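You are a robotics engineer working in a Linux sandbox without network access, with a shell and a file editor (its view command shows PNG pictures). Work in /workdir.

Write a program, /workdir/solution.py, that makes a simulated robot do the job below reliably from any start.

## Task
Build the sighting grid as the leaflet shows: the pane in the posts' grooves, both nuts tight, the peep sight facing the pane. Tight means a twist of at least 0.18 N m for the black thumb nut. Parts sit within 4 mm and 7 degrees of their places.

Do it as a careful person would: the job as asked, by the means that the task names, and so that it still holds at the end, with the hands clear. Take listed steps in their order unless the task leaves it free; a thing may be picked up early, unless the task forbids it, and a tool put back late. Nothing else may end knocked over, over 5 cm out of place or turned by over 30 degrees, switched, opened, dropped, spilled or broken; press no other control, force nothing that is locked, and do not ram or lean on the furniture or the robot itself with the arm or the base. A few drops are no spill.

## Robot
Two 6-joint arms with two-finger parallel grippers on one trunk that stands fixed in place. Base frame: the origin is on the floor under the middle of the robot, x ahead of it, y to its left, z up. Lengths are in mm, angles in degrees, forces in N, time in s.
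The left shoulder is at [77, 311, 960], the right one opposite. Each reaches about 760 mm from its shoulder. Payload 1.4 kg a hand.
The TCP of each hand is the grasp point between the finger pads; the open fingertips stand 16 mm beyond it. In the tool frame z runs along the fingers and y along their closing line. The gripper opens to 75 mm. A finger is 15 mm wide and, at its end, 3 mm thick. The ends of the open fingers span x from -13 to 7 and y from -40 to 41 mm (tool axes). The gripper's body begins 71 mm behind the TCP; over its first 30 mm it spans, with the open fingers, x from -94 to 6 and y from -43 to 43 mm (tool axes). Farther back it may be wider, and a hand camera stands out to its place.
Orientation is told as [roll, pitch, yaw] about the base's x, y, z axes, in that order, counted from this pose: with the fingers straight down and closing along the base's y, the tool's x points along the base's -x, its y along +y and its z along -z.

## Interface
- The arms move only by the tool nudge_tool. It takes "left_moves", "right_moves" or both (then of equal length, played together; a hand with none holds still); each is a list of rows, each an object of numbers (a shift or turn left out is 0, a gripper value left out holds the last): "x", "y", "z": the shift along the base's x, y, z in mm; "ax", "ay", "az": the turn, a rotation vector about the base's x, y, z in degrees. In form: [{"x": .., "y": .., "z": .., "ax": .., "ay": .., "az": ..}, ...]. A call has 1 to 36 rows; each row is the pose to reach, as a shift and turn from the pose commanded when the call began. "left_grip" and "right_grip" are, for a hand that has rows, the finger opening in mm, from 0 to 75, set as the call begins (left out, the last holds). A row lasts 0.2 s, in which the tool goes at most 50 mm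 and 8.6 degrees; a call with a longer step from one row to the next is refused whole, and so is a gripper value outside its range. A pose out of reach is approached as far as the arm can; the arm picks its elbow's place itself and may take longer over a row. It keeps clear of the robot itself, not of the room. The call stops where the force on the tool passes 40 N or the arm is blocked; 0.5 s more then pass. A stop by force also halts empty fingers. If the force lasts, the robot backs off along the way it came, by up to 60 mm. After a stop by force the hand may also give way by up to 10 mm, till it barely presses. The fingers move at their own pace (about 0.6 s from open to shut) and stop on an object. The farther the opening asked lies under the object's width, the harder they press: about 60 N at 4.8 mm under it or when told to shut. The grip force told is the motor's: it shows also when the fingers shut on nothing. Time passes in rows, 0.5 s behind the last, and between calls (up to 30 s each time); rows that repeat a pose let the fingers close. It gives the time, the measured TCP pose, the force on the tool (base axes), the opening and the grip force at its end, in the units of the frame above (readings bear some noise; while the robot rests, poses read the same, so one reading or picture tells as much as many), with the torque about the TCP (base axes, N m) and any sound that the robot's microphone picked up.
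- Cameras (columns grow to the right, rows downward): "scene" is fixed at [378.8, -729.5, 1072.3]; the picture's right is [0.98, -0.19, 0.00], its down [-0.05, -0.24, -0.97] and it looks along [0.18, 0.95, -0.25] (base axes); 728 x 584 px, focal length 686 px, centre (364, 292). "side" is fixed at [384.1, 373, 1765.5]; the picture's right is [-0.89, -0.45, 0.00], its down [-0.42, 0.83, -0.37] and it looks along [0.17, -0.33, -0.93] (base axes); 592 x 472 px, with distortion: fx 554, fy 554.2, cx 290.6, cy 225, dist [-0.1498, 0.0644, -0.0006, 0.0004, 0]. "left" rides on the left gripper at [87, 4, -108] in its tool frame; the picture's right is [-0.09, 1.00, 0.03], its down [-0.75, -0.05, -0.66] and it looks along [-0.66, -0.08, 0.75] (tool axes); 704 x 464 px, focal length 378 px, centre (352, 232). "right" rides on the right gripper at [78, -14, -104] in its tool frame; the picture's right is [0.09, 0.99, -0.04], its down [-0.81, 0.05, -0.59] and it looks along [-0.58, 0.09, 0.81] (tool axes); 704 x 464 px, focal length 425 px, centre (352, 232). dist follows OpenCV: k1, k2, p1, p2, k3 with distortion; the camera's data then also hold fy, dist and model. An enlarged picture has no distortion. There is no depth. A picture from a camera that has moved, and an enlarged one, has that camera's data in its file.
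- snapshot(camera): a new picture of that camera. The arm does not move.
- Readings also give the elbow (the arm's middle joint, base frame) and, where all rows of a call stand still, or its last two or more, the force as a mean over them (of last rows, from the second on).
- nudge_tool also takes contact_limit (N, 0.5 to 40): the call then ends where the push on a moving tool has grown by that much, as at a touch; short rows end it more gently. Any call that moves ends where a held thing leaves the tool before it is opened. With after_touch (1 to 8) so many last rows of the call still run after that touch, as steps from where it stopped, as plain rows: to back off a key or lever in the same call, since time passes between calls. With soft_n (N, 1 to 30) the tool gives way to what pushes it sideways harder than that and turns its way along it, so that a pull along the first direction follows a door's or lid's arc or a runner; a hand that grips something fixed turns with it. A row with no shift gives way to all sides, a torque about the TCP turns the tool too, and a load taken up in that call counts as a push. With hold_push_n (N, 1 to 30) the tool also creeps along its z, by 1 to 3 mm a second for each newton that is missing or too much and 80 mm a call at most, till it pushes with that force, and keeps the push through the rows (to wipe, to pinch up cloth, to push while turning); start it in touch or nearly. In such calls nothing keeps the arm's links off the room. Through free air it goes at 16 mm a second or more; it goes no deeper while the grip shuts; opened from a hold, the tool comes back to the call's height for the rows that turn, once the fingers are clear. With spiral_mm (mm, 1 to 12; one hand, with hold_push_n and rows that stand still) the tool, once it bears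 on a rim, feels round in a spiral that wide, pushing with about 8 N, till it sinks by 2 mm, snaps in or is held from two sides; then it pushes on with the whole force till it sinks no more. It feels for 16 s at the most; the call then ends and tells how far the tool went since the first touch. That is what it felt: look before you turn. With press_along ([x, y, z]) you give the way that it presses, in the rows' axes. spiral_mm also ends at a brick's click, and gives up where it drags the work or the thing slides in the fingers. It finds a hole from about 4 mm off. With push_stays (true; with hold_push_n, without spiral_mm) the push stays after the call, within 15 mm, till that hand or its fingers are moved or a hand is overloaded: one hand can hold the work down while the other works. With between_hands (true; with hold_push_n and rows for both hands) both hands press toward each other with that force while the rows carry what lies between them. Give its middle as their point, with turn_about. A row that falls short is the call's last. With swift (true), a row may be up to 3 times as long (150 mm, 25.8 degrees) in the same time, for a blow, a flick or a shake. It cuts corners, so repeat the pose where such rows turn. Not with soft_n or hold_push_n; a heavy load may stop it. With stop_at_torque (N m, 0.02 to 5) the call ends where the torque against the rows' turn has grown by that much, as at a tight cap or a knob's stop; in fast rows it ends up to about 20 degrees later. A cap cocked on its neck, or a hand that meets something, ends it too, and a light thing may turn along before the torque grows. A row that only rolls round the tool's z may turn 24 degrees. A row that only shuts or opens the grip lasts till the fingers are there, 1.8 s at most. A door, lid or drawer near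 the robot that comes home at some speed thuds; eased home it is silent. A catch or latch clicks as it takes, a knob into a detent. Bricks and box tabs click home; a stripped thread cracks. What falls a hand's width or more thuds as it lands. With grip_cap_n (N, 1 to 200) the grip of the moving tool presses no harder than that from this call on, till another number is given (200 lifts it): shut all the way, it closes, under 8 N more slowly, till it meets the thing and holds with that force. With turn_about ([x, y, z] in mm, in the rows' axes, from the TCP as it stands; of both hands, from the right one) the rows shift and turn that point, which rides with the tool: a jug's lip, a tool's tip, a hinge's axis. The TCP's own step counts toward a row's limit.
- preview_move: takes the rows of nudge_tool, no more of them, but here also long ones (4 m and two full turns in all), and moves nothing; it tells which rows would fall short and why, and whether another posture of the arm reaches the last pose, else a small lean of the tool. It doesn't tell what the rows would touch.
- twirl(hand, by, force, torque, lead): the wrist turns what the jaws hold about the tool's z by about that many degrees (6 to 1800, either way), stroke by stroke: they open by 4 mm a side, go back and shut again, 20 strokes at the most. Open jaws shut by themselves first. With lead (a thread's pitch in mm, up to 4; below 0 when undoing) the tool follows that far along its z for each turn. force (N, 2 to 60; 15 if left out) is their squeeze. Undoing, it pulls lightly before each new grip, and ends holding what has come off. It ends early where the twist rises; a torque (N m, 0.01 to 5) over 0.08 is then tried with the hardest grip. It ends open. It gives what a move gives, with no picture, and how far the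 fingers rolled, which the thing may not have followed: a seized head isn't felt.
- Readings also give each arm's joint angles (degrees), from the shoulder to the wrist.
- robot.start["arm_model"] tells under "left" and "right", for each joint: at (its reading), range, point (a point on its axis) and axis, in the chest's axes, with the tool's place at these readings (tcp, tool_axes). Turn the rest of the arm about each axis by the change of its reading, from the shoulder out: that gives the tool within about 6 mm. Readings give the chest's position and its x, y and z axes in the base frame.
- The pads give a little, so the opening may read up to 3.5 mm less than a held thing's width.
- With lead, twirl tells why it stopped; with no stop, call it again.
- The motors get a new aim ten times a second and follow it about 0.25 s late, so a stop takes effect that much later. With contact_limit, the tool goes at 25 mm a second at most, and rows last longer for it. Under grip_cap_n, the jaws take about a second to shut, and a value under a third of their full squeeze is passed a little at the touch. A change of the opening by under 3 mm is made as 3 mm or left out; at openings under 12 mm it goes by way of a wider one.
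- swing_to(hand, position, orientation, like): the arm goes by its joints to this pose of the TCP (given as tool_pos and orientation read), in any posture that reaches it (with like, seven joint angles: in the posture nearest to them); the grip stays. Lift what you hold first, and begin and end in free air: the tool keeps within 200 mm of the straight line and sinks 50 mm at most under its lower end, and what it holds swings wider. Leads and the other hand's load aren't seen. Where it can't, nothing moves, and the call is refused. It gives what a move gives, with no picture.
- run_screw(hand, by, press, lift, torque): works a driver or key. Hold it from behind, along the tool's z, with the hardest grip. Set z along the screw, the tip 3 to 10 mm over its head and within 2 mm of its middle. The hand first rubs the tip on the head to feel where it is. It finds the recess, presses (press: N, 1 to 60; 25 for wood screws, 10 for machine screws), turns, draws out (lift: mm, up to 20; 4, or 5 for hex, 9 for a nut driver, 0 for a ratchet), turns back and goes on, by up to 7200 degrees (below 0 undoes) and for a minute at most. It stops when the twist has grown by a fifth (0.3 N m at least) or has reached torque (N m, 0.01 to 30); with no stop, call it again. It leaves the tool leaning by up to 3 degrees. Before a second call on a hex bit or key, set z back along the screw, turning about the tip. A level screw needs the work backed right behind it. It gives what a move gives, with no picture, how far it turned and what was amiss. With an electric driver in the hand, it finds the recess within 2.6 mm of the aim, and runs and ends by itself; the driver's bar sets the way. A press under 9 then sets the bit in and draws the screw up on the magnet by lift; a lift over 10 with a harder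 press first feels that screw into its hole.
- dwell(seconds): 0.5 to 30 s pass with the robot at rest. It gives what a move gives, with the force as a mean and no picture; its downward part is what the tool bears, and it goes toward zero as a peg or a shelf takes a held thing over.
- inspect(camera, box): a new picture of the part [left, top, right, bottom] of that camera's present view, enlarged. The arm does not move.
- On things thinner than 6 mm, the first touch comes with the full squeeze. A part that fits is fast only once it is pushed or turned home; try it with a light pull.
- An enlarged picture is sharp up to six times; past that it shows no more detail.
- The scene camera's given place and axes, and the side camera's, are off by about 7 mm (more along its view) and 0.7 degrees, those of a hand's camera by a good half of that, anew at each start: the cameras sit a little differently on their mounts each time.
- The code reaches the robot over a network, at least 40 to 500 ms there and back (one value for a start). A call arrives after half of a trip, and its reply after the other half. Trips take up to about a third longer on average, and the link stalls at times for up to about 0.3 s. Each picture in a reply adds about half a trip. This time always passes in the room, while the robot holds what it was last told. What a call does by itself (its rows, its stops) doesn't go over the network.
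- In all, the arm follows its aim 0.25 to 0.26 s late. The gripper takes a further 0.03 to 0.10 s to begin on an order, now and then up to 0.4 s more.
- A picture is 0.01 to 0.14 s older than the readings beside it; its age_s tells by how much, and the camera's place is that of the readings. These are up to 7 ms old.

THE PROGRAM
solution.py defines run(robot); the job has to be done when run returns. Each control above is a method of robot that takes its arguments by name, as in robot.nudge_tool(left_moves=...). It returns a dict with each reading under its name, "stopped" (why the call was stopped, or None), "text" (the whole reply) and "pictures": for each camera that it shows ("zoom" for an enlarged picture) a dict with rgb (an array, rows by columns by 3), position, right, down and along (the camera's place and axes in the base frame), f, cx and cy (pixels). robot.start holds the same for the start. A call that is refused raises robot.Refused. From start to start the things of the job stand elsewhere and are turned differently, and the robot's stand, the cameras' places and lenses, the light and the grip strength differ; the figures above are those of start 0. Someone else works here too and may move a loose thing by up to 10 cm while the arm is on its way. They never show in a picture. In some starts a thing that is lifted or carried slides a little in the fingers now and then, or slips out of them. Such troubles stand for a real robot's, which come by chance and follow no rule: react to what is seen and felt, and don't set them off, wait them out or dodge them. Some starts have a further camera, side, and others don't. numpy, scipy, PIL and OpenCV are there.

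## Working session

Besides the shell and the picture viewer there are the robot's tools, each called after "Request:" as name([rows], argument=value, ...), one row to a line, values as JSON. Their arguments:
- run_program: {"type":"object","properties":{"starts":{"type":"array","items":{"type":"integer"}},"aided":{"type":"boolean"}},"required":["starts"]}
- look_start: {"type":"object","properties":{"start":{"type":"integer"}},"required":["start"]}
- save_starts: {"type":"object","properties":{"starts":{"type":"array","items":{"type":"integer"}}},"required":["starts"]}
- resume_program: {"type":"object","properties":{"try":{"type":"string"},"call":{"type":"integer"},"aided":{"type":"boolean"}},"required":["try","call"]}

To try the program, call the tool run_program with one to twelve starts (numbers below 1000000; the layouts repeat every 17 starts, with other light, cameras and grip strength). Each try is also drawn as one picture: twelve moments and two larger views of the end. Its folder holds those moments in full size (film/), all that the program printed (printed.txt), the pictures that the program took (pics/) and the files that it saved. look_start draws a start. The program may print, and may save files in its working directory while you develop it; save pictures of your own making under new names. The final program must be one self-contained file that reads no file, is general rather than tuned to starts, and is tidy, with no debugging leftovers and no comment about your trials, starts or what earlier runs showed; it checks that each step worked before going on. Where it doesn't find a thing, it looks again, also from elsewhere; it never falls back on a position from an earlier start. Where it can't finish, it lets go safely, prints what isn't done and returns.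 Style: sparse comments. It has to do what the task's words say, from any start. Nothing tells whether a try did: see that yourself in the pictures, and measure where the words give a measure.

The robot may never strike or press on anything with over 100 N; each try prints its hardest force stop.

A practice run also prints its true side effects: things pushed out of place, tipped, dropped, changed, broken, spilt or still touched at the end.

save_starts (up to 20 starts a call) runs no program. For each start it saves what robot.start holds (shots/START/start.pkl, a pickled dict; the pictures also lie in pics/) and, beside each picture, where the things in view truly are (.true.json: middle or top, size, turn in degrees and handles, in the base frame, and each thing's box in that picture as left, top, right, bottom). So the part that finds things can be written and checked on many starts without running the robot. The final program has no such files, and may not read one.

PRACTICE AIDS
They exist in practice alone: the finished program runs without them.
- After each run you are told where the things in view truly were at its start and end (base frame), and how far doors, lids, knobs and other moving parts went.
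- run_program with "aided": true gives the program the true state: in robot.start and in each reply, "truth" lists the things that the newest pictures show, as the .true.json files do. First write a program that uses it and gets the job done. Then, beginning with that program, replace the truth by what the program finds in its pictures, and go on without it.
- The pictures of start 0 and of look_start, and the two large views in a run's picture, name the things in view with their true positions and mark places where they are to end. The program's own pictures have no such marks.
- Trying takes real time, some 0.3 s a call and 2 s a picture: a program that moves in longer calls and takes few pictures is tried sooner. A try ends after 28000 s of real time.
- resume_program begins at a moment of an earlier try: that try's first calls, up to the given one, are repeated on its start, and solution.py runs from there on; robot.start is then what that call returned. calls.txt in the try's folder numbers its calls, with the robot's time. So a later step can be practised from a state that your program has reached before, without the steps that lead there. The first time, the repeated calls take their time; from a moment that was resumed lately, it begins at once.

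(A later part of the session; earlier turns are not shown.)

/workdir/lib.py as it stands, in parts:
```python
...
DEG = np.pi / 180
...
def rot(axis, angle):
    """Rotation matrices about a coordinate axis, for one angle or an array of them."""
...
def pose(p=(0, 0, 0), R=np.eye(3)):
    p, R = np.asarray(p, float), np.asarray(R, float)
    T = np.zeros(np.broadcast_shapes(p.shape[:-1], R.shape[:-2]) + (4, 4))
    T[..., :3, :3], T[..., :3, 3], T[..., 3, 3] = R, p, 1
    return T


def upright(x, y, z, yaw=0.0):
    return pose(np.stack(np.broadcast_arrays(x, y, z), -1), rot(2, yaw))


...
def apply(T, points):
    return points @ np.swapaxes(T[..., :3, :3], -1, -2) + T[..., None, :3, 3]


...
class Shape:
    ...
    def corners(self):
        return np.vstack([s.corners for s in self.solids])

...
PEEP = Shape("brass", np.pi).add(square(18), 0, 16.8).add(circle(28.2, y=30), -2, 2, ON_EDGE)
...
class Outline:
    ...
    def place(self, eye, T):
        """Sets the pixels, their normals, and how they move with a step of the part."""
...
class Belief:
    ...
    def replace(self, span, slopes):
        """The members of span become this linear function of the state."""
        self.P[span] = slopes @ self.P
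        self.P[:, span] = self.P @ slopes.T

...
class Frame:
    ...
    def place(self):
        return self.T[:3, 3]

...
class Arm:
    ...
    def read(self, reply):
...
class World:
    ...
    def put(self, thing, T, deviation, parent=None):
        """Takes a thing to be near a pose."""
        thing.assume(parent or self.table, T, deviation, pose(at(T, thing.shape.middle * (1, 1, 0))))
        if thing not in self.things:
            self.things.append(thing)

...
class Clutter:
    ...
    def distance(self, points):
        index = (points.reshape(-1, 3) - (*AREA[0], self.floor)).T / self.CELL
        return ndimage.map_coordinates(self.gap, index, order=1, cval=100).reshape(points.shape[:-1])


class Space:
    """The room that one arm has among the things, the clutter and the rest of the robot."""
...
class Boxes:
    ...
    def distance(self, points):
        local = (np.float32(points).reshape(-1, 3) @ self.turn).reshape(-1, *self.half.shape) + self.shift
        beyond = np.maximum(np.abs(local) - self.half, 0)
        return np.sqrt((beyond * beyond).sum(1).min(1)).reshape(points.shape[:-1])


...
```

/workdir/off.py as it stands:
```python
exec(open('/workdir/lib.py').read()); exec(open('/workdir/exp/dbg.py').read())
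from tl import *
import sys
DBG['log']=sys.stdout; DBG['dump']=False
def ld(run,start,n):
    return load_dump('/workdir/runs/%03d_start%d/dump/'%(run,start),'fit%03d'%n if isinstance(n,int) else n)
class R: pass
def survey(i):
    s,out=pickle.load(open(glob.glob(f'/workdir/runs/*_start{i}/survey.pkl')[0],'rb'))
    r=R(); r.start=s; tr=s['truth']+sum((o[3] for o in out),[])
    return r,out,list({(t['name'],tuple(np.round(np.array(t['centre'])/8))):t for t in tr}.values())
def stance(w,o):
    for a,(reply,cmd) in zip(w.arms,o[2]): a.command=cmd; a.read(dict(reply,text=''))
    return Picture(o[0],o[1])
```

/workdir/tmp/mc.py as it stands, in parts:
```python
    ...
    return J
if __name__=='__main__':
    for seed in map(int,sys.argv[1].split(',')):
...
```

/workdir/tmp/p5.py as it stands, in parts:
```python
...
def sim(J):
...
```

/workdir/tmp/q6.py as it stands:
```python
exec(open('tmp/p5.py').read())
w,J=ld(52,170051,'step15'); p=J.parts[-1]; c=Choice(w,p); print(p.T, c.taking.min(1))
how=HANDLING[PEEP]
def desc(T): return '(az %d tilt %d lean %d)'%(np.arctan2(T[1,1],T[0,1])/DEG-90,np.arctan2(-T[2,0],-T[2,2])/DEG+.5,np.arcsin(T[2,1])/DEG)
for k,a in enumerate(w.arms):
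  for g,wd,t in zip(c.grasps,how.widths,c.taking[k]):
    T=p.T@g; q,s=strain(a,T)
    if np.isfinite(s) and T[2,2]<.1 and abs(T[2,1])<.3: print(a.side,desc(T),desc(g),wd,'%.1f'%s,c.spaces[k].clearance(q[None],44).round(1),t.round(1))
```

```bash
cd /workdir && cat src/78_choice.py src/75_seats.py src/90_job.py
```

```text
class Move:
    """One arm takes a thing with a grasp, leaning its hand if need be, and leaves it in a seat, turned like target."""

    def __init__(self, cost, arm, thing, grip, width, lean, seat, target):
        self.cost, self.arm, self.thing, self.seat = cost, arm, thing, seat
        self.grip, self.width, self.lean = grip, width, lean
        self.turn = inv(seat.where()) @ target

    def above(self, height):
        return self.seat.above(height) @ self.turn


def lift_for(thing):
    return 16 + (thing.seat.depth if thing.seat else 0)


class Choice:
    """The ways in which the two arms can move one thing, or the arm that holds it can leave it."""

    REGRASP = 2.5
    LEANS = pose(PINCH - np.outer((0, 4, 4), UP), rot(0, np.array([0, 9, -9]) * DEG)) @ pose(-PINCH)

    def __init__(self, world, thing, failed=(), planned=()):
        self.world, self.thing, how = world, thing, HANDLING[thing.shape]
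        self.spaces = [Space(world, arm, [thing], True, planned) for arm in world.arms]
        if any(arm.load is thing for arm in world.arms):
            self.grasps, self.leans = inv(thing.local)[None], np.zeros((2, 1), int)
            self.taking = np.array([[0 if arm.load is thing else np.inf] for arm in world.arms])
            return
        self.grasps, self.own = how.grasps, np.tile(how.costs, (2, 1))
        for move in failed:
            if move.thing is thing:
                apart = norm((self.grasps - move.grip)[:, :3].reshape(-1, 12) / np.tile((0.3, 0.3, 0.3, 30), 3))
                self.own[world.arms.index(move.arm)] += 0.2 + 0.8 * np.exp(-apart ** 2)
        leans = self.LEANS[:1 if thing.seat else None]
        taking = np.array([0.5 * self.costs(thing.T, lift_for(thing), lean) + 2 * (k > 0) for k, lean in enumerate(leans)])
        self.taking, self.leans = taking.min(0) + self.own, taking.argmin(0)

    def costs(self, T, lift, lean=np.eye(4)):
        return np.array([rate(space, self.thing.shape, T, self.grasps @ lean, lift) for space in self.spaces])

    def leaving(self, seat, T):
        """The costs of leaving the thing in a seat. In a deep one it may slide down the last bit by itself."""
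        return np.min([self.costs(shifted(T, slack * UP), seat.depth + 10 - slack) + slack / 15 for slack in {0, seat.slack}], 0)

    def best(self, ends, leaving):
        """The cheapest move to one of the ends (seat, pose), given the costs of leaving the thing there, or None."""
        total = self.taking + np.reshape(leaving, (-1, *self.taking.shape))
        if not np.isfinite(total).any():
            return None
        end, arm, grip = np.unravel_index(total.argmin(), total.shape)
        return Move(total.min(), self.world.arms[arm], self.thing, self.grasps[grip], HANDLING[self.thing.shape].widths[grip],
                    self.LEANS[self.leans[arm, grip]], *ends[end])

    def spots(self, rests, planned=(), ahead=(335,)):
        """Seats on free parts of the table, about so far ahead of the robot and clear of the planned boxes."""
        world, shape, seats = self.world, self.thing.shape, []
        cells = ground(AREA, Clutter.CELL, world.table.place[2])
        taken = Space(world, world.arms[0], [self.thing], True, planned).boxes
        free = np.minimum(world.clutter.room, taken.distance(cells + 10 * UP))
        for T in (upright(0, 0, 0, yaw) @ rest for rest, period in rests for yaw in np.arange(0, period or 0.1, np.pi / 6)):
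            footprint = np.unique(np.round(apply(T, shape.sketch)[:, :2] / Clutter.CELL).astype(int), axis=0)
            room = np.min([np.roll(free, -offset, (0, 1)) for offset in footprint], 0)
            for wish in itertools.product(ahead, (0, 170, -170, 320, -320)):
                cost = np.where(room > 18, norm(cells[..., :2] - wish) + 3 * np.maximum(55 - room, 0), np.inf)
                if cost.min() < 250:
                    seats.append(spot(shape, world.table, shifted(T, cells[np.unravel_index(cost.argmin(), cost.shape)])))
        return seats

    def into(self, seats):
        """The best move straight into one of the seats."""
        ends = [(seat, T) for seat in seats for T in seat.poses()]
        return self.best(ends, [self.leaving(*end) for end in ends])

    def toward(self, seat, stopovers):
        """The move into a seat, or the first of several by way of the stopovers or the table if that is much easier."""
        rests = [rest for rest in self.thing.shape.rests if tilt_of(self.thing.T) > 0.5 or tilt_of(rest[0]) < 0.5]
        ends = [(stop, T) for stop in [seat, *stopovers, *self.spots(rests)] for T in stop.poses()]
        final = np.array([stop is seat for stop, _ in ends])[:, None, None]
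        there = np.array([self.leaving(*end) for end in ends])
        leaving = np.where(final, there, np.inf)
        for _ in range(3):
            onward = (0.5 * there + self.own + leaving.min(0)).min((1, 2), keepdims=True)
            leaving = np.where(final, there, 0.5 * there + self.REGRASP + onward)
        return self.best(ends, leaving)
class Seat:
    """Where a part can stay. It goes in straight down by depth, with its ends at +-reach along its x."""

    def __init__(self, name, shape, hosts, where, depth=0.0, reach=0.0, play=1.0, standoff=0.0):
        self.name, self.shape, self.hosts, self.where = name, shape, hosts, where
        self.depth, self.reach, self.play, self.standoff = depth, reach, play, standoff
        self.slack = 20 if depth > 100 else 0

    @property
    def holder(self):
        """What a part in this seat moves with, or None."""
        return self.hosts[0].parent if len(self.hosts) > 1 else next(iter(self.hosts), None)

    def above(self, height):
        """The part's pose when it is this high over the mouth."""
        T = self.where()
        return shifted(T, (self.depth + height) * (T[:3, 2] if self.hosts else UP))

    def short_of(self, T, arm):
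        """The pose T, moved toward an arm as far as it takes to be clear of what stands round the mouth."""
        normal = self.where()[:3, 1]
        return shifted(T, normal * self.standoff * np.sign(normal @ (arm.chain.root - T[:3, 3])))

    def turned(self, yaw, name=None):
        """The same seat for a part that is turned in it."""
        return Seat(name or self.name, self.shape, self.hosts, lambda: self.where() @ upright(0, 0, 0, yaw),
                    self.depth, self.reach, self.play)

    def poses(self):
        """All the poses in which the part fills the seat."""
        return self.where() @ upright(0, 0, 0, np.arange(0, 6.28, self.shape.period or np.pi / 6))

    def heights(self, thing):
        """How high the two ends of a part are over the mouth."""
        return apply(inv(self.above(0)) @ thing.T, np.outer((-1, 1), (self.reach, 0, 0)))[:, 2]


def spot(shape, table, T):
    local = inv(table.T) @ T
    return Seat("on the table", shape, [], lambda: table.T @ local)


def shelf(base):
    return Seat("on the base", RAIL, [base], lambda: base.T @ pose((0, -42, BASE_TOP)), reach=POST_X)


def berth(host, index):
    shape, local = host.shape.berths[index]
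    depth = host.shape.corners[:, 2].max() - local[2, 3]
    return Seat(f"in place {index + 1} of the {host.name}", shape, [host], lambda: host.T @ local,
                depth, *((8, 1.0) if shape is POST else (65, 0.5)))


def socket(name, shape, base, x, y, yaw=0.0):
    return Seat(name, shape, [base], lambda: base.T @ upright(x, y, BASE_TOP - TENON, yaw), TENON, 8, 0.7)


def post_socket(base, index):
    """A post's seat in the base, with its groove facing inward."""
    return socket(f"in socket {index + 1}", POST, base, (2 * index - 1) * POST_X, POST_Y, index * np.pi)


def across(posts, mouth, depth):
    """The level pose midway between the posts at a height of theirs, lowered by depth."""
    a, b = (at(post.T, mouth) for post in posts)
    return upright(*((a + b) / 2 - depth * UP), np.arctan2(b[1] - a[1], b[0] - a[0]))


def grooves(posts):
    depth = POST_TOP - TENON
    return Seat("in the grooves", PANE, posts, lambda: across(posts, (9, 0, POST_TOP), depth), depth, 65, 0.35, 28)


def studs(posts):
    depth = STUD_TOP - POST_TOP
    return Seat("on the posts", RAIL, posts, lambda: across(posts, (0, 0, STUD_TOP), depth), depth, POST_X, 0.55)


def stud(post, index):
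    """Where a nut rests before it is turned."""
    return Seat(f"on stud {index + 1}", NUT, [post], lambda: post.T @ pose((0, 0, THREAD_TOP)), STUD_TOP - THREAD_TOP, 0, 0.5)


def pin(stem, base):
    def where():
        quarters = np.round(yaw_of(inv(stem.T) @ base.T) / (np.pi / 2))
        return stem.T @ upright(0, 0, STEM_TOP, quarters * np.pi / 2)
    return Seat("on the stem", PEEP, [stem], where, PIN_TOP - STEM_TOP, 4, 0.6)
TOUR = np.array([(30, 5, 90, 70, -15, -5), (40, -5, 90, 80, 0, 55), (30, 20, 78, 85, 0, 0),
                 (20, 5, 90, 70, -15, -80), (-15, 0, 95, 80, -10, -60), (-25, -5, 95, 70, 0, -100)]) * DEG
STANDING = [(np.eye(4), 2 * np.pi)]
PARTS = (("post", POST), ("post", POST), ("pane", PANE), ("rail", RAIL), ("nut", NUT), ("nut", NUT),
         ("stem", STEM), ("peep sight", PEEP))


class Job(Worker):
    """Follows the leaflet, and takes stock anew whenever a step goes wrong."""

    PATIENCE = 12

    def __init__(self, robot):
        super().__init__(robot)
        self.base, self.holder, self.stand, *self.parts = (
            Thing(name, shape, self.world.table)
            for name, shape in (("base", BASE), ("post holder", HOLDER), ("pane holder", STAND), *PARTS))
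        self.failed, self.tight, self.homes, self.tows = [], [], {}, collections.Counter()

    def occupant(self, seat):
        return next((part for part in self.world.things if part.seat and part.seat.name == seat.name), None)

    def seats(self):
        """The seats in the leaflet's order. Each may be asked for once those before it are filled."""
        sockets = [post_socket(self.base, index) for index in (0, 1)]
        yield from sockets
        posts = [self.occupant(seat) for seat in sockets]
        yield from (grooves(posts), studs(posts), stud(posts[0], 0), stud(posts[1], 1))
        foot = socket("in the base", STEM, self.base, 0, STEM_Y)
        yield foot
        yield pin(self.occupant(foot), self.base)

    def pending(self):
        """The first seat that is empty or whose nut isn't tight, or None."""
        for seat in self.seats():
            part = self.occupant(seat)
            if not part or part.shape is NUT and part not in self.tight:
                return seat
        return None

    def is_free(self, seat, shape):
        """Whether a seat is there to take a part of some shape."""
        things = self.world.things
        return (seat.shape is shape and all(host in things for host in seat.hosts)
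                and not any(part.seat and part.shape is shape and norm(part.place - seat.where()[:3, 3]) < 20 for part in things))

    def free_homes(self, shape):
        """The empty places in the holders that such parts came from, in all the turns that fit."""
        return [seat.turned(quarters * np.pi / 2) for seat in self.homes.values()
                if self.is_free(seat, shape) for quarters in range(4 if shape is POST else 1)]

    def tour(self, variation):
        """Takes pictures of the whole table."""
        world = self.world
        for arm in world.arms:
            with contextlib.suppress(Setback):
                self.park(arm)
        pictures = [world.snapshot(camera) for camera in world.fixed]
        for arm in (arm for arm in world.arms if not arm.load):
            for stop in TOUR + variation * DEG * self.rng.uniform((-15, 0, -15, -25, -20, -20), (15, 15, 0, 0, 20, 20), TOUR.shape):
                with contextlib.suppress(Setback):
                    self.travel(arm, stop * arm.chain.sense[[0, 1, 1, 1, 0, 0]], 75)
                    pictures.append(world.snapshot(arm.side))
        return pictures

    def survey(self):
        """Finds everything that is not where it was believed to be."""
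        world, everything = self.world, [self.base, self.stand, self.holder, *self.parts]
        for tours in range(3):
            if world.things:
                world.belief.unlearn(0.3 if tours else 0.1)
                self.unsettle(*world.resting, by=2)
            finder, start = Finder(world, self.tour(tours > 0), tours), world.belief.state()
            if world.things:
                finder.register()
            elif not finder.first(self.base):
                continue
            for group in (everything[:7], everything[7:]):
                if [thing for thing in group if not finder.confirms(thing) and self.search(finder, thing)]:
                    finder.start_afresh(start)
            world.clutter = Clutter(world, finder.views())
            world.belief.restore(finder.sound)
            trace("SURVEY", [thing.name for thing in everything if thing not in world.things], truth_check(world))
            if all(thing in world.things for thing in everything):
                return

    def search(self, finder, thing):
        """Looks for a thing in the seats where it may be, then on the table. What it holds goes with it."""
        world = self.world
        riders = [other for other in world.things if other.rests_on(thing)]
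        world.forget(thing, *riders)
        seats = [thing.seat] + [move.seat for move in self.failed[-1:] if move.thing is thing]
        seats += [berth(host, index) for host in world.things for index in range(len(host.shape.berths))]
        if finder.among(thing, [seat for seat in seats if seat and seat.hosts and self.is_free(seat, thing.shape)]):
            if thing.seat.hosts[0] is self.holder:
                world.turn_right(finder.pictures, thing, 4)
        elif thing.shape.rests and finder.find(thing):
            thing.seat = None
            if thing.shape.marks:
                world.turn_right(finder.pictures, thing, 4 if thing.shape is POST else 2)
        else:
            return False
        if not thing.shape.berths:
            world.things += riders
        return True

    def gets_shut_in(self, part):
        """Whether the finished frame would keep the hands from a part."""
        return Choice(self.world, part, planned=[(self.base.T, *FRAME)]).taking.min() > Choice(self.world, part).taking.min() + 1

    def put_aside(self, parts, planned=(), shelving=True):
        """Takes one of some parts out of the way, and tells whether it could. The rail may wait on the base."""
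        for part in parts:
            choice = Choice(self.world, part, self.failed)
            on_base = choice.into([shelf(self.base)] * (part.shape is RAIL))
            move = shelving and on_base or choice.into(choice.spots(part.shape.rests[:1], planned)) or on_base
            if move:
                self.attempt(move)
                return True
        return False

    def put_away(self, thing):
        """The best move that rids a hand of its load."""
        choice = Choice(self.world, thing)
        return choice.into(self.free_homes(thing.shape)) or choice.into(choice.spots(thing.shape.rests))

    def move_on(self, thing, seat):
        """What to do with a thing that is still in the hand: by turns, try its seat again or put it away."""
        again = Choice(self.world, thing).into([seat]) if thing.shape is seat.shape else None
        if again and sum(move.thing is thing for move in self.failed) % 2:
            return again
        return self.put_away(thing) or again

    def spare(self, seat):
        """The parts that could fill a seat."""
        placed = [self.occupant(earlier) for earlier in itertools.takewhile(lambda s: s.name != seat.name, self.seats())]
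        return [part for part in self.world.things if part.shape is seat.shape and part not in placed]

    def stopovers(self, seat):
        """Where else than on the table a part can wait for a new grasp."""
        if seat.shape is POST:
            wrongly = [seat.turned(quarters * np.pi / 2, "turned wrongly " + seat.name) for quarters in (1, 2, 3)]
            return wrongly + self.free_homes(POST)
        return [shelf(self.base)] * (seat.shape is RAIL)

    def move_toward(self, seat):
        """The best next move for filling a seat. Far spots, and a post on end on the bare table, are the last resort."""
        choices = [Choice(self.world, part, self.failed) for part in self.spare(seat)]
        moves = [choice.into([seat]) for choice in choices]
        if not any(move and move.cost < 5 for move in moves):
            moves = [choice.toward(seat, self.stopovers(seat)) for choice in choices]
        if not any(moves):
            moves = [choice.toward(seat, self.stopovers(seat) + choice.spots(STANDING, ahead=(335, 480, 620)))
                     for choice in choices]
        return min(filter(None, moves), key=lambda move: move.cost, default=None)

    def attempt(self, move):
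        seat = move.thing.seat
        if seat and seat.hosts[0].shape.berths:
            self.homes.setdefault(seat.name, seat.turned(yaw_of(inv(seat.where()) @ move.thing.T)))
        try:
            self.carry(move)
        except Setback:
            self.failed.append(move)
            raise

    def tow(self, things):
        """Tows one of some things that lies awkwardly, or clears its way. Tells whether it did."""
        for thing in (thing for thing in things if self.tows[thing] < 3):
            for kind in {BASE: [BaseTowing], RAIL: [Towing], NUT: [Raking, Towing]}.get(thing.shape, []):
                towing = kind(self, thing)
                if not towing.arm:
                    continue
                if parts := towing.in_the_way(towing.poses):
                    return self.put_aside(parts, towing.swept(towing.poses), thing is not self.base)
                self.tows[thing] += 1
                towing.run()
                return True
        return False

    def prepare(self):
        """Does one thing that is best done while the base is empty, and tells whether there was one."""
        loose = [part for part in self.parts if part in self.world.things and not part.seat]
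        return self.tow([self.base, *loose]) or self.put_aside(filter(self.gets_shut_in, loose))

    def advance(self, seat):
        """Does the next thing toward filling a seat, or tightens the nut that is in it."""
        nut, load = self.occupant(seat), next((arm.load for arm in self.world.arms if arm.load), None)
        if nut:
            Screwing(self, nut).run()
            self.tight.append(nut)
        elif load or seat.name != next(self.seats()).name or not self.prepare():
            move = self.move_on(load, seat) if load else self.move_toward(seat)
            if (not move or move.cost > 5) and not load and self.tow(self.spare(seat) + [self.base] * (not move)):
                return
            if not move:
                raise Setback(f"the part that goes {seat.name} is not found within reach")
            self.attempt(move)

    def withdraw(self):
        """Backs the hands off the work."""
        for arm in self.world.arms:
            if arm.load and (arm.lost or arm.opening < 0.4 * HANDLING[arm.load.shape].width):
                arm.load.attach(self.world.table)
                self.world.forget(arm.load)
                arm.load = None
            with contextlib.suppress(Setback):
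                if not arm.load:
                    arm.jaws(min(arm.opening + 22, 75) if arm.grip < 20 else arm.grip)
                if Space(self.world, arm).clearance(arm.q[None], arm.opening)[0] < 12:
                    arm.slide(backed_off(arm.T, 40))

    def build(self):
        """Goes on until a survey leaves nothing to do, or one seat has taken too many attempts."""
        for arm in self.world.arms:
            self.world.fit([arm.view], *arm.fingers.values())
        self.survey()
        attempts = collections.Counter()
        while self.base in self.world.things and (seat := self.pending()) and attempts[seat.name] < self.PATIENCE:
            attempts[seat.name] += 1
            try:
                self.advance(seat)
                if self.pending():
                    continue
            except Setback as setback:
                print(f"Setback: {setback}.")
                trace("SETBACK", setback)
                self.withdraw()
            self.survey()

    def leave(self):
        """Sets down what the hands still hold, and takes them clear of the work."""
        for arm in self.world.arms * 2:
            with contextlib.suppress(Setback):
                if arm.load:
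                    choice = Choice(self.world, arm.load)
                    move = self.put_away(arm.load) or choice.into(choice.spots(STANDING))
                    if move:
                        self.carry(move)
                self.park(arm)

    def report(self):
        if self.base not in self.world.things:
            return "Not done: the base is not found."
        seat = self.pending()
        if not seat:
            return "The sighting grid is built and both nuts are tight."
        what = "tightening the nut" if self.occupant(seat) else "putting the " + next(n for n, shape in PARTS if shape is seat.shape)
        return f"Not done: {what} {seat.name}, and the steps after that."


def run(robot):
    job = Job(robot)
    job.build()
    job.leave()
    print(job.report())
```

```bash
cd /workdir && cat src/80_work.py src/20_shapes.py
```

```text
# What may have become of a load: mm sunk, mm slid about, degrees of unseen play in the arm, and how unlikely that is.
SLIDES = ((0, 0.5, 0, 0), (0, 0.7, 0.25, 0.02), (3, 3.5, 0.15, 0.07), (11, 4, 0.15, 0.1), (20, 4, 0.15, 0.1), (29, 4, 0.15, 0.1))


def gazes(eyes, point, rng):
    """Poses of a hand camera, rolled at random, that show a point beyond the fingertips."""
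    along = unit(point - eyes)
    right = unit(np.cross(along, UP))
    R = np.stack([right, np.cross(along, right), along], -1)
    return pose(eyes, R @ rot(2, rng.uniform(0, 2 * np.pi, len(eyes))) @ rot(0, -16 * DEG))


class Worker:
    """Looks at things, takes them and sets them down."""

    def __init__(self, robot):
        self.world = World(robot)
        self.rng = self.world.rng

    def travel(self, arm, q, opening=None):
        if opening is not None and abs(opening - arm.grip) > 1:
            arm.jaws(opening)
        path = Space(self.world, arm).route(np.clip(q, arm.chain.low + DEG, arm.chain.high - DEG), self.rng)
        if path is None:
            raise Setback(f"the {arm.side} arm finds no free way")
        arm.glide(path)

    def park(self, arm):
        q = np.array([-35 * arm.chain.sense[0], 6, 90, 84, 0, 0]) * DEG
        if norm(arm.q - q) > 5 * DEG:
            self.travel(arm, q)

    def watch(self, arm, point, busy, face=None):
        """Points the idle hand's camera at a point, clear of the other arm's postures in busy and not grazing a face."""
        world, count = self.world, 3000
        centres, radii = arm.other.body(busy, 50)
        taken = np.c_[centres.reshape(-1, 3), np.tile(radii, len(busy))]
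        hiding = np.c_[centres[0] - 12 * UP, radii + 6]
        eyes = arm.chain.root + self.rng.uniform((60, -260, -60), (450, 260, 220), (count, 3))
        T = np.concatenate([[arm.camera.T], gazes(eyes, point, self.rng)])
        q, cost = strain(arm, T @ inv(arm.camera.local))
        local, along = at(inv(T), point), unit(point - T[:, :3, 3])
        cost += norm(local) / 200 + 0.3 * norm(q - arm.q) + 1.5 * np.abs(along[:, 1]) + 6 * (along[:, 2] + 0.55) ** 2
        cost[0] -= 1
        if face is not None:
            cost += 7 * np.maximum(0.55 - np.abs(along @ face), 0)
        good = np.flatnonzero(np.isfinite(cost) & arm.view.holds(arm.view.project(local), 60) & (local[:, 1] < 0))
        space = Space(world, arm)
        sights = np.linspace(point - 45 * along[good], T[good, :3, 3], 50)
        cost[good] += 3 * (space.boxes.distance(sights).min(0) < 15)
        best = np.inf, None
        for i in good[np.argsort(cost[good])]:
            if cost[i] > best[0]:
                break
            centres, radii = arm.body(q[i], 75)
            apart = (cdist(centres, taken[:, :3]) - radii[:, None] - taken[:, 3]).min()
            cost[i] += 4 * behind_balls(T[i, :3, 3], point[None], hiding)[0]
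            cost[i] += 2 * behind_balls(world.cameras["scene"].place, point[None], np.c_[centres, radii + 45])[0]
            if cost[i] < best[0] and apart > 70 and space.clearance(q[i:i + 1], 75)[0] > 35:
                best = cost[i], i
        if best[1] is None:
            self.park(arm)
        elif best[1]:
            self.travel(arm, q[best[1]], 75)
        world.locate(arm)

    def pictures_of(self, arm, point, width):
        """What the hand's camera and the fixed ones show round a point."""
        world = self.world
        return [world.snapshot(arm.side), *filter(None, (world.zoom(camera, point, width) for camera in world.fixed))]

    def approach(self, arm, thing, G, opening):
        """Brings the tool to the pose G in a thing's frame, making sure that the thing is still there."""
        world = self.world
        self.travel(arm, arm.inverse(backed_off(thing.T @ G, 50))[0], opening)
        picture = world.locate(arm)
        world.fit([picture], *arm.fingers.values())
        self.see_at_hand(arm, picture, thing)
        arm.slide(backed_off(thing.T @ G, 22))
        arm.slide(backed_off(thing.T @ G, 1))
        self.see_at_hand(arm, world.snapshot(arm.side), thing)
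        goal = thing.T @ G
        arm.inch(goal, PINCH, axes_of(goal).T / spread((2, 1, 2), 2)[:, None], 6)
        trace("at grasp", axes_of(goal).T @ arm.error(goal, PINCH) / U6)

    def see_at_hand(self, arm, picture, thing):
        """Fits a thing in the hand's picture, and calls in the fixed cameras if that is doubtful."""
        if self.world.fit([picture], thing) < 0.35:
            arm.joints.loosen(0.3 * DEG)
            self.unsettle(thing)
            self.expect(self.pictures_of(arm, thing.middle, 50 + 2 * thing.shape.radius), thing)

    def expect(self, pictures, thing):
        """Fits a thing that may have been nudged since it was last seen."""
        if self.world.fit(pictures, thing) < 0.3:
            self.unsettle(thing, by=3)
            if self.world.fit(pictures, thing) < 0.3:
                raise Setback(f"the {thing.name} is not where it was")

    def pick(self, move):
        world, arm, thing = self.world, move.arm, move.thing
        self.approach(arm, thing, move.grip @ move.lean, HANDLING[thing.shape].opening)
        arm.jaws(0, HANDLING[thing.shape].force)
        trace("opening", arm.opening, arm.reply[arm.side + "_gripper_force"])
        if not -4 < arm.opening - move.width < 2.5:
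            raise Setback(f"the fingers missed the {thing.name}")
        thing.attach(arm.tool)
        arm.load, arm.lost = thing, False
        clear = thing.middle[2] + lift_for(thing)
        arm.slide(shifted(arm.T, lift_for(thing) * UP), 6)
        thing.loosen(spread((1.5, 2, 1.5), (6, 2.5, 4)), arm.T @ pose(PINCH))
        thing.confine(arm.tool, arm.T @ inv(move.grip), spread((9, 0.3, 9), (0.6, 9, 0.6)), arm.T @ pose(PINCH))
        pictures = self.pictures_of(arm, thing.middle - 15 * UP, 60 + 2 * thing.shape.radius)
        self.see_load(arm, pictures)
        trace("in hand", step_between(pose(PINCH), thing.local @ move.grip @ pose(PINCH)) / U6, arm.opening)
        for host in thing.seat.hosts if thing.seat else ():
            self.unsettle(host, by=5)
            world.fit(pictures, host)
        thing.seat = None
        if thing.middle[2] < clear - 7:
            arm.slide(shifted(arm.T, (clear - thing.middle[2]) * UP), 6)

    def see_load(self, arm, pictures):
        """Finds how the fingers hold their load, which may have slid down in them."""
        world, thing = self.world, arm.load
        before, best = world.belief.state(), (0.2, None)
        for sunk, slide, play, doubt in SLIDES:
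            arm.joints.loosen(play * DEG)
            thing.local = inv(arm.T) @ shifted(thing.T, -sunk * UP)
            thing.loosen(spread((slide, 0.3, slide), (0.7, 1.5 * slide, 0.7)), arm.T @ pose(PINCH))
            world.fit(pictures, thing)
            score = world.agreement(pictures, thing) - doubt
            trace(" load", sunk, play, round(score, 2))
            if score > best[0]:
                best = score, world.belief.state()
            world.belief.restore(before)
            if best[0] > 0.48 - doubt:
                break
        if not best[1]:
            raise Setback(f"the {thing.name} isn't seen in the fingers")
        world.belief.restore(best[1])

    def goal(self, arm, seat, height):
        """The tool's pose that holds its load this high over a seat's mouth."""
        T, period = seat.above(height), seat.shape.period
        turn = yaw_of(inv(T) @ arm.load.T)
        return T @ upright(0, 0, 0, turn - wrap(turn, period) if period else turn) @ inv(arm.load.local)

    def see_seat(self, arm, seat):
        """Takes pictures of a seat's mouth with all cameras, and fits what the seat is in."""
        world, mouth = self.world, seat.above(5)
        ends = [at(mouth, (x, 0, 0)) for x in ((-seat.reach, seat.reach) if seat.reach > 30 else (0,))]
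        pictures = self.pictures_of(arm, mouth[:3, 3], 70 + 1.6 * seat.reach)
        pictures += filter(None, (world.zoom(arm.other.side, end, 80) for end in ends))
        for host in seat.hosts:
            self.expect(pictures, host)
        return pictures

    def aim(self, arm, seat):
        """Brings the load onto the arc along which the shoulder alone lowers it into the mouth."""
        thing, tip = arm.load, arm.load.local[:3, 3]
        rows = [np.eye(6)[3:] / (2 * DEG)]
        for x in (-seat.reach, seat.reach):
            end = at(thing.T, (x, 0, 0))
            way, skew = arm.joints.jacobian(end)[:3, 1], np.eye(3)
            skew[:2, 2] = -way[:2] / way[2]
            rows.append(skew @ lever(end - thing.place)[:3] / np.sqrt(2) / np.array([[seat.play], [seat.play], [2.2]]))
        weights, goal = np.vstack(rows), self.goal(arm, seat, 0)
        swing = arm.joints.jacobian(goal[:3, 3])[:, 1]
        goal = moved(goal, swing * 3.0 / swing[2])
        aimed = norm(weights @ arm.error(goal, tip)) < 1.25
        trace(" aim", norm(weights @ arm.error(goal, tip)), arm.error(goal, tip) / U6, "doubt", thing.doubt(seat.hosts[0], thing.place) / U6)
        if not aimed:
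            arm.inch(goal, tip, weights)
        return aimed

    def lower(self, arm, seat):
        """Lets the shoulder sink until the load is in the mouth or rests on its rim."""
        for _ in range(4):
            height = seat.heights(arm.load).max()
            trace(" lower", seat.heights(arm.load), arm.error(self.goal(arm, seat, 0), arm.load.local[:3, 3]) / U6)
            if height < -1.5:
                return
            arm.pulse(np.eye(6)[1] * (height + 2.5) / -arm.joints.jacobian(arm.load.place)[2, 1], free=False)

    def insert(self, arm, seat):
        thing = arm.load
        self.see_load(arm, self.see_seat(arm, seat))
        if seat.standoff:
            arm.slide(seat.short_of(self.goal(arm, seat, 10), arm), 6)
            arm.slide(self.goal(arm, seat, 10), 5)
        arm.slide(self.goal(arm, seat, 5), 6)
        for _ in range(5):
            for _ in range(4):
                self.see_load(arm, self.see_seat(arm, seat))
                if self.aim(arm, seat):
                    break
            self.lower(arm, seat)
            arm.slide(self.goal(arm, seat, -8), 3)
            trace(" entered", seat.heights(thing))
            self.unsettle(*seat.hosts)
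            self.see_load(arm, self.see_seat(arm, seat))
            trace(" seen", seat.heights(thing), step_between(self.goal(arm, seat, 0) @ thing.local, thing.T) / U6)
            if seat.heights(thing).max() < -2.5:
                return
            arm.slide(self.goal(arm, seat, 5), 6)
            self.unsettle(*seat.hosts)
        raise Setback(f"the {thing.name} doesn't go {seat.name}")

    def unsettle(self, *things, by=1):
        """Allows for what a touch may have done to things."""
        for thing in things:
            if thing.parent is self.world.table:
                thing.loosen(by * spread((1, 1, 0.05), (0, 0, 60 / thing.shape.radius)), pose(thing.middle))
            else:
                thing.loosen(by * spread((0.3, 0.3, 0.1), (0.8, 0.8, 1.5)))
                self.unsettle(thing.parent, by=by)

    def push_home(self, arm, seat):
        """Lowers the load to the bottom of its seat, or as far as the hand has room."""
        space = Space(self.world, arm, [arm.load], True)
        for height in np.arange(-2, seat.slack, 3) - seat.depth:
            if space.clearance(arm.inverse(self.goal(arm, seat, height))[0][None], arm.opening)[0] > 0:
                break
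        for _ in range(3):
            arm.slide(self.goal(arm, seat, height), 8)
            trace(" home", seat.heights(arm.load) + seat.depth, arm.error(self.goal(arm, seat, height), arm.load.local[:3, 3]) / U6)
            if seat.heights(arm.load).max() < height + 3.5:
                return

    def release(self, arm):
        thing, arm.load = arm.load, None
        thing.attach(self.world.table)
        arm.jaws(HANDLING[thing.shape].opening)
        arm.slide(backed_off(arm.T, 50))

    def deliver(self, move):
        """Takes the load to its seat, lets go and checks that it is home."""
        world, arm, thing, seat = self.world, move.arm, move.thing, move.seat
        self.travel(arm, arm.inverse(seat.short_of(move.above(18), arm) @ inv(thing.local))[0])
        if seat.depth:
            mouth, lowest = move.above(0), move.above(-seat.depth) @ inv(thing.local)
            busy = [arm.q, *arm.inverse(np.array([backed_off(lowest, 50), lowest]))[0]]
            self.watch(arm.other, mouth[:3, 3], busy, mouth[:3, 1] if thing.shape is PANE else None)
        picture = world.locate(arm)
        try:
            if seat.depth:
                self.insert(arm, seat)
            else:
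                self.see_load(arm, [picture])
        except Setback:
            arm.slide(shifted(arm.T, (15 - seat.heights(thing).min()) * UP), 6)
            arm.slide(seat.short_of(arm.T, arm), 6)
            raise
        self.push_home(arm, seat)
        thing.seat = seat if seat.hosts else None
        home = self.goal(arm, seat, -seat.depth) @ thing.local
        poses = [home, shifted(home, thing.place - home[:3, 3])]
        self.release(arm)
        thing.assume(seat.holder or world.table, home, np.zeros(6))
        self.unsettle(*seat.hosts)
        deviation = spread(0.5, (0.6, 0.6, 2)) if seat.depth else spread((3, 3, 0), (0, 0, 4))
        if not world.choose(self.see_seat(arm, seat), thing, poses, deviation, 0.3, 0.5, seat.holder):
            raise Setback(f"the {thing.name} isn't seen {seat.name}")
        trace("RESULT", thing.name, step_between(home, thing.T) / U6, seat.heights(thing) + seat.depth)
        if seat.depth and seat.heights(thing).max() > 2.5 - seat.depth:
            thing.seat = seat.turned(0, "stuck " + seat.name)
            raise Setback(f"the {thing.name} is {thing.seat.name}")

    def carry(self, move):
        trace("=====", move.thing.name, move.seat.name, move.arm.side, round(move.cost, 1), "tilt", int(np.arctan2(*-(move.above(0) @ move.grip)[2, [0, 2]]) / DEG), "clock", max(a.reply["clock"] for a in self.world.arms))
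        self.park(move.arm.other)
        if not move.arm.load:
            self.pick(move)
        self.deliver(move)
def square(w, d=None, x=0.0, y=0.0):
    return np.array([[1, -1], [1, 1], [-1, 1], [-1, -1]]) * [w / 2, (d or w) / 2] + [x, y]


def circle(diameter, x=0.0, y=0.0, sides=24):
    a = np.arange(sides) * 2 * np.pi / sides
    return np.c_[np.cos(a), np.sin(a)] * diameter / 2 * (1 + (np.pi / sides) ** 2 / 3) + [x, y]


def rings(outline, low, high, T):
    return [apply(T, np.c_[outline, np.full(len(outline), z)]) for z in (low, high)]


class Solid:
    """The convex hull of some corners."""

    def __init__(self, corners):
        self.corners = np.asarray(corners, float)
        self.planes = np.unique(ConvexHull(self.corners).equations.round(6), axis=0)

    def outside(self, points):
        """How far each point is outside, at the least."""
        return (points @ self.planes[:, :3].T + self.planes[:, 3]).max(-1)

    def blocks(self, eye, points, margin):
        """Whether it lies between the eye and each point."""
        normal, offset = self.planes[:, :3], self.planes[:, 3] - margin
        a, b = normal @ eye + offset, points @ normal.T + offset
        t = a / np.where(np.abs(a - b) < 1e-9, 1e-9, a - b)
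        enter = np.where((a > 0) & (b <= 0), t, 0).max(1)
        leave = np.where((a <= 0) & (b > 0), t, 1).min(1)
        return (enter < leave) & ~((a > 0) & (b > 0)).any(1)


class Shape:
    """A part as solids, and as points along the edges that a camera can see."""

    SPACING = 0.8

    def __init__(self, colour, period=2 * np.pi):
        self.colour, self.period = colour, period
        self.solids, self.boxes, self.holes, self.rests, self.marks, self.berths = [], [], [], [], [], []
        self.edges = np.zeros((0, 17))

    def add(self, outline, low, high, T=np.eye(4), plain=False):
        """A prism. A plain one shows only its contour."""
        return self.fill(outline, low, high, T).draw(outline, low, high, T, plain)

    def fill(self, outline, low, high, T):
        """The room that a prism takes."""
        corners = np.vstack(rings(outline, low, high, T))
        self.boxes.append((corners.min(0), corners.max(0)))
        self.solids.append(Solid(corners))
        return self

    def draw(self, outline, low, high, T, plain, dark=False):
        """The edges of a prism. Those of a dark one count only against a lighter ground."""
        bottom, top = rings(outline, low, high, T)
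        sides = unit(np.cross(np.roll(bottom, -1, 0) - bottom, top - bottom))
        for i in range(len(outline)):
            j = (i + 1) % len(outline)
            edges = [(bottom[i], bottom[j], -T[:3, 2], plain), (top[i], top[j], T[:3, 2], plain)]
            if np.cross(sides[i], sides[j]) @ T[:3, 2] > 0:
                edges.append((bottom[j], top[j], sides[j], plain or len(outline) > 12))
            for a, b, face, faint in edges:
                self.line(a, b, sides[i], face, faint, dark * -(sides[i] + face))
        return self

    def hole(self, outline, z):
        """The rim of a dark opening in a top face."""
        ring = np.c_[outline, np.full(len(outline), z)]
        self.holes.append(ring.mean(0))
        for a, b in zip(ring, np.roll(ring, -1, 0)):
            self.line(a, b, UP, UP, False, unit(np.cross(UP, b - a)))
        return self

    def mark(self, point, normal, aside):
        """A dark spot on a face, which is lighter to both sides of it. It tells which way round the part is."""
        self.marks.append(np.array([point, normal, aside], float))
        return self

    def resting(self, period, about_x=0, about_y=0):
        """A way to lie on the table, which looks the same again after a turn by period."""
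        R = rot(0, about_x * DEG) @ rot(1, about_y * DEG)
        self.rests.append((pose((*-(R @ self.middle)[:2], -(self.corners @ R[2]).min(initial=0)), R), period))
        return self

    def line(self, a, b, face1, face2, plain, dark=(0, 0, 0)):
        n = max(1, round(norm(b - a) / self.SPACING))
        points = a + (b - a) * ((np.arange(n) + 0.5) / n)[:, None]
        rest = np.r_[unit(b - a), face1, face2, dark, plain, norm(b - a) / n]
        self.edges = np.vstack([self.edges, np.c_[points, np.tile(rest, (n, 1))]])

    def corners(self):
        return np.vstack([s.corners for s in self.solids])

    def middle(self):
        return (self.corners.min(0) + self.corners.max(0)) / 2

    def radius(self):
        return norm(self.corners - self.middle).max()

    def sketch(self):
        """A few points that span the part."""
        points = self.edges[:, :3]
        return points[np.unique(np.round(points / 12), axis=0, return_index=True)[1]]

    def core(self):
        """A few points well inside the part."""
        points = np.random.default_rng(0).uniform(self.corners.min(0), self.corners.max(0), (2000, 3))
        depth = -np.min([solid.outside(points) for solid in self.solids], 0)
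        points, chosen = points[depth > max(1, 0.15 * depth.max())], [0]
        while len(chosen) < 32:
            chosen.append(cdist(points, points[chosen]).min(1).argmax())
        return points[chosen] + 0.08 * (self.middle - points[chosen])
```

```bash
cd /workdir && python3 tmp/q6.py
```

```text
[[ -0.44   0.22   0.87 507.87]
 [  0.9    0.11   0.43 269.66]
 [ -0.     0.97  -0.25 750.46]
 [  0.     0.     0.     1.  ]] [inf inf]
left (az 26 tilt 1 lean 0) (az -90 tilt 105 lean 0) 28.0 1.1 [-1.5] inf
left (az 26 tilt 16 lean 0) (az -90 tilt 120 lean 0) 28.0 0.3 [-2.1] inf
left (az 26 tilt 31 lean 0) (az -90 tilt 135 lean 0) 28.0 0.2 [-1.9] inf
```

```bash
cd /workdir && nproc && cat > tmp/q7.py <<'E'
exec(open('tmp/p5.py').read())
from multiprocessing import Pool
def one(k):
    rng=np.random.default_rng(k)
    w,J=ld(52,170051,'step15'); p=J.parts[-1]; J.failed=[]
    ax,ay=[(104.4,0),(90,0),(0,80.5)][k%3]
    Rr=rot(0,ax*DEG)@rot(1,ay*DEG); rest=pose((*-(Rr@PEEP.middle)[:2],-(PEEP.corners@Rr[2]).min()),Rr)
    sp=Space(w,w.arms[0],[p],True)
    while True:
        xy=J.base.place[:2]+rng.uniform((-220,-300),(60,300)); yaw=rng.uniform(0,2*np.pi)
        T=upright(*xy,w.table.place[2],yaw)@rest
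        pts=apply(T,PEEP.sketch)
        if min(sp.boxes.distance(pts).min(), w.clutter.distance(pts).min())>20: break
    w.put(p,T,np.zeros(6))
    return '%d %s yaw %3d rest %s: %s'%(k,xy.round(),yaw/DEG,(ax,ay),sim(J))
if __name__=='__main__':
    with Pool(4) as P: out=P.map(one,range(int(sys.argv[1])))
    for o in out: print(o.replace('***the part that goes on the stem is not found within reach','***'))
    print('failed',sum('***' in o for o in out))
E
time OMP_NUM_THREADS=1 python3 tmp/q7.py 36
```

```text
2
0 [265. 210.] yaw 328 rest (104.4, 0): ***
1 [404. 292.] yaw  51 rest (90, 0): peep 4.3l65L
2 [333. -99.] yaw 293 rest (0, 80.5): peep 1.1r45
3 [ 284. -136.] yaw 288 rest (104.4, 0): ***
4 [283.  86.] yaw 135 rest (90, 0): peep 2.1l55
5 [486. 207.] yaw 185 rest (0, 80.5): peep> 5.9l-29 peep 1.0l30
6 [365. 314.] yaw 227 rest (104.4, 0): ***
7 [435. 260.] yaw 279 rest (90, 0): ***
8 [352. 314.] yaw 114 rest (0, 80.5): peep 1.0l45
9 [501. 273.] yaw   9 rest (104.4, 0): ***
10 [302.  29.] yaw  48 rest (90, 0): peep 4.1r60L
11 [296.  21.] yaw 216 rest (0, 80.5): peep 3.0l68
12 [330. 290.] yaw  68 rest (104.4, 0): ***
13 [502. 235.] yaw 291 rest (90, 0): ***
14 [420. 170.] yaw  22 rest (0, 80.5): peep 3.0l60
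15 [454. 211.] yaw 123 rest (104.4, 0): ***
16 [358.  95.] yaw   7 rest (90, 0): peep 4.3l60L
17 [ 497. -182.] yaw 200 rest (0, 80.5): peep> 6.0r-29 peep 1.1r35
18 [372. 152.] yaw 101 rest (104.4, 0): ***
19 [378. 277.] yaw  98 rest (90, 0): peep 4.4l65L
20 [339.  -2.] yaw  43 rest (0, 80.5): peep 3.4l68
21 [285. 100.] yaw 353 rest (104.4, 0): ***
22 [ 363. -159.] yaw  31 rest (90, 0): peep 4.2r65L
23 [292. 114.] yaw 307 rest (0, 80.5): peep 1.3r50
24 [353. -35.] yaw 206 rest (104.4, 0): ***
25 [ 305. -278.] yaw  77 rest (90, 0): peep 2.2r60
26 [ 398. -138.] yaw  24 rest (0, 80.5): peep> 5.8r2 peep 1.1r45
27 [351. 280.] yaw 284 rest (104.4, 0): ***
28 [499. 253.] yaw 275 rest (90, 0): ***
29 [274.  26.] yaw 186 rest (0, 80.5): peep> 6.3l-1 peep 1.1l45
30 [326. -21.] yaw  33 rest (104.4, 0): ***
31 [ 513. -238.] yaw 242 rest (90, 0): ***
32 [305.  65.] yaw 135 rest (0, 80.5): peep 1.6r50
33 [331.  75.] yaw 129 rest (104.4, 0): ***
34 [261. 245.] yaw  87 rest (90, 0): peep 2.1l55
35 [355.  -3.] yaw 336 rest (0, 80.5): peep 3.7l68
failed 16
real	2m24.462s
user	4m30.814s
sys	0m0.399s
```

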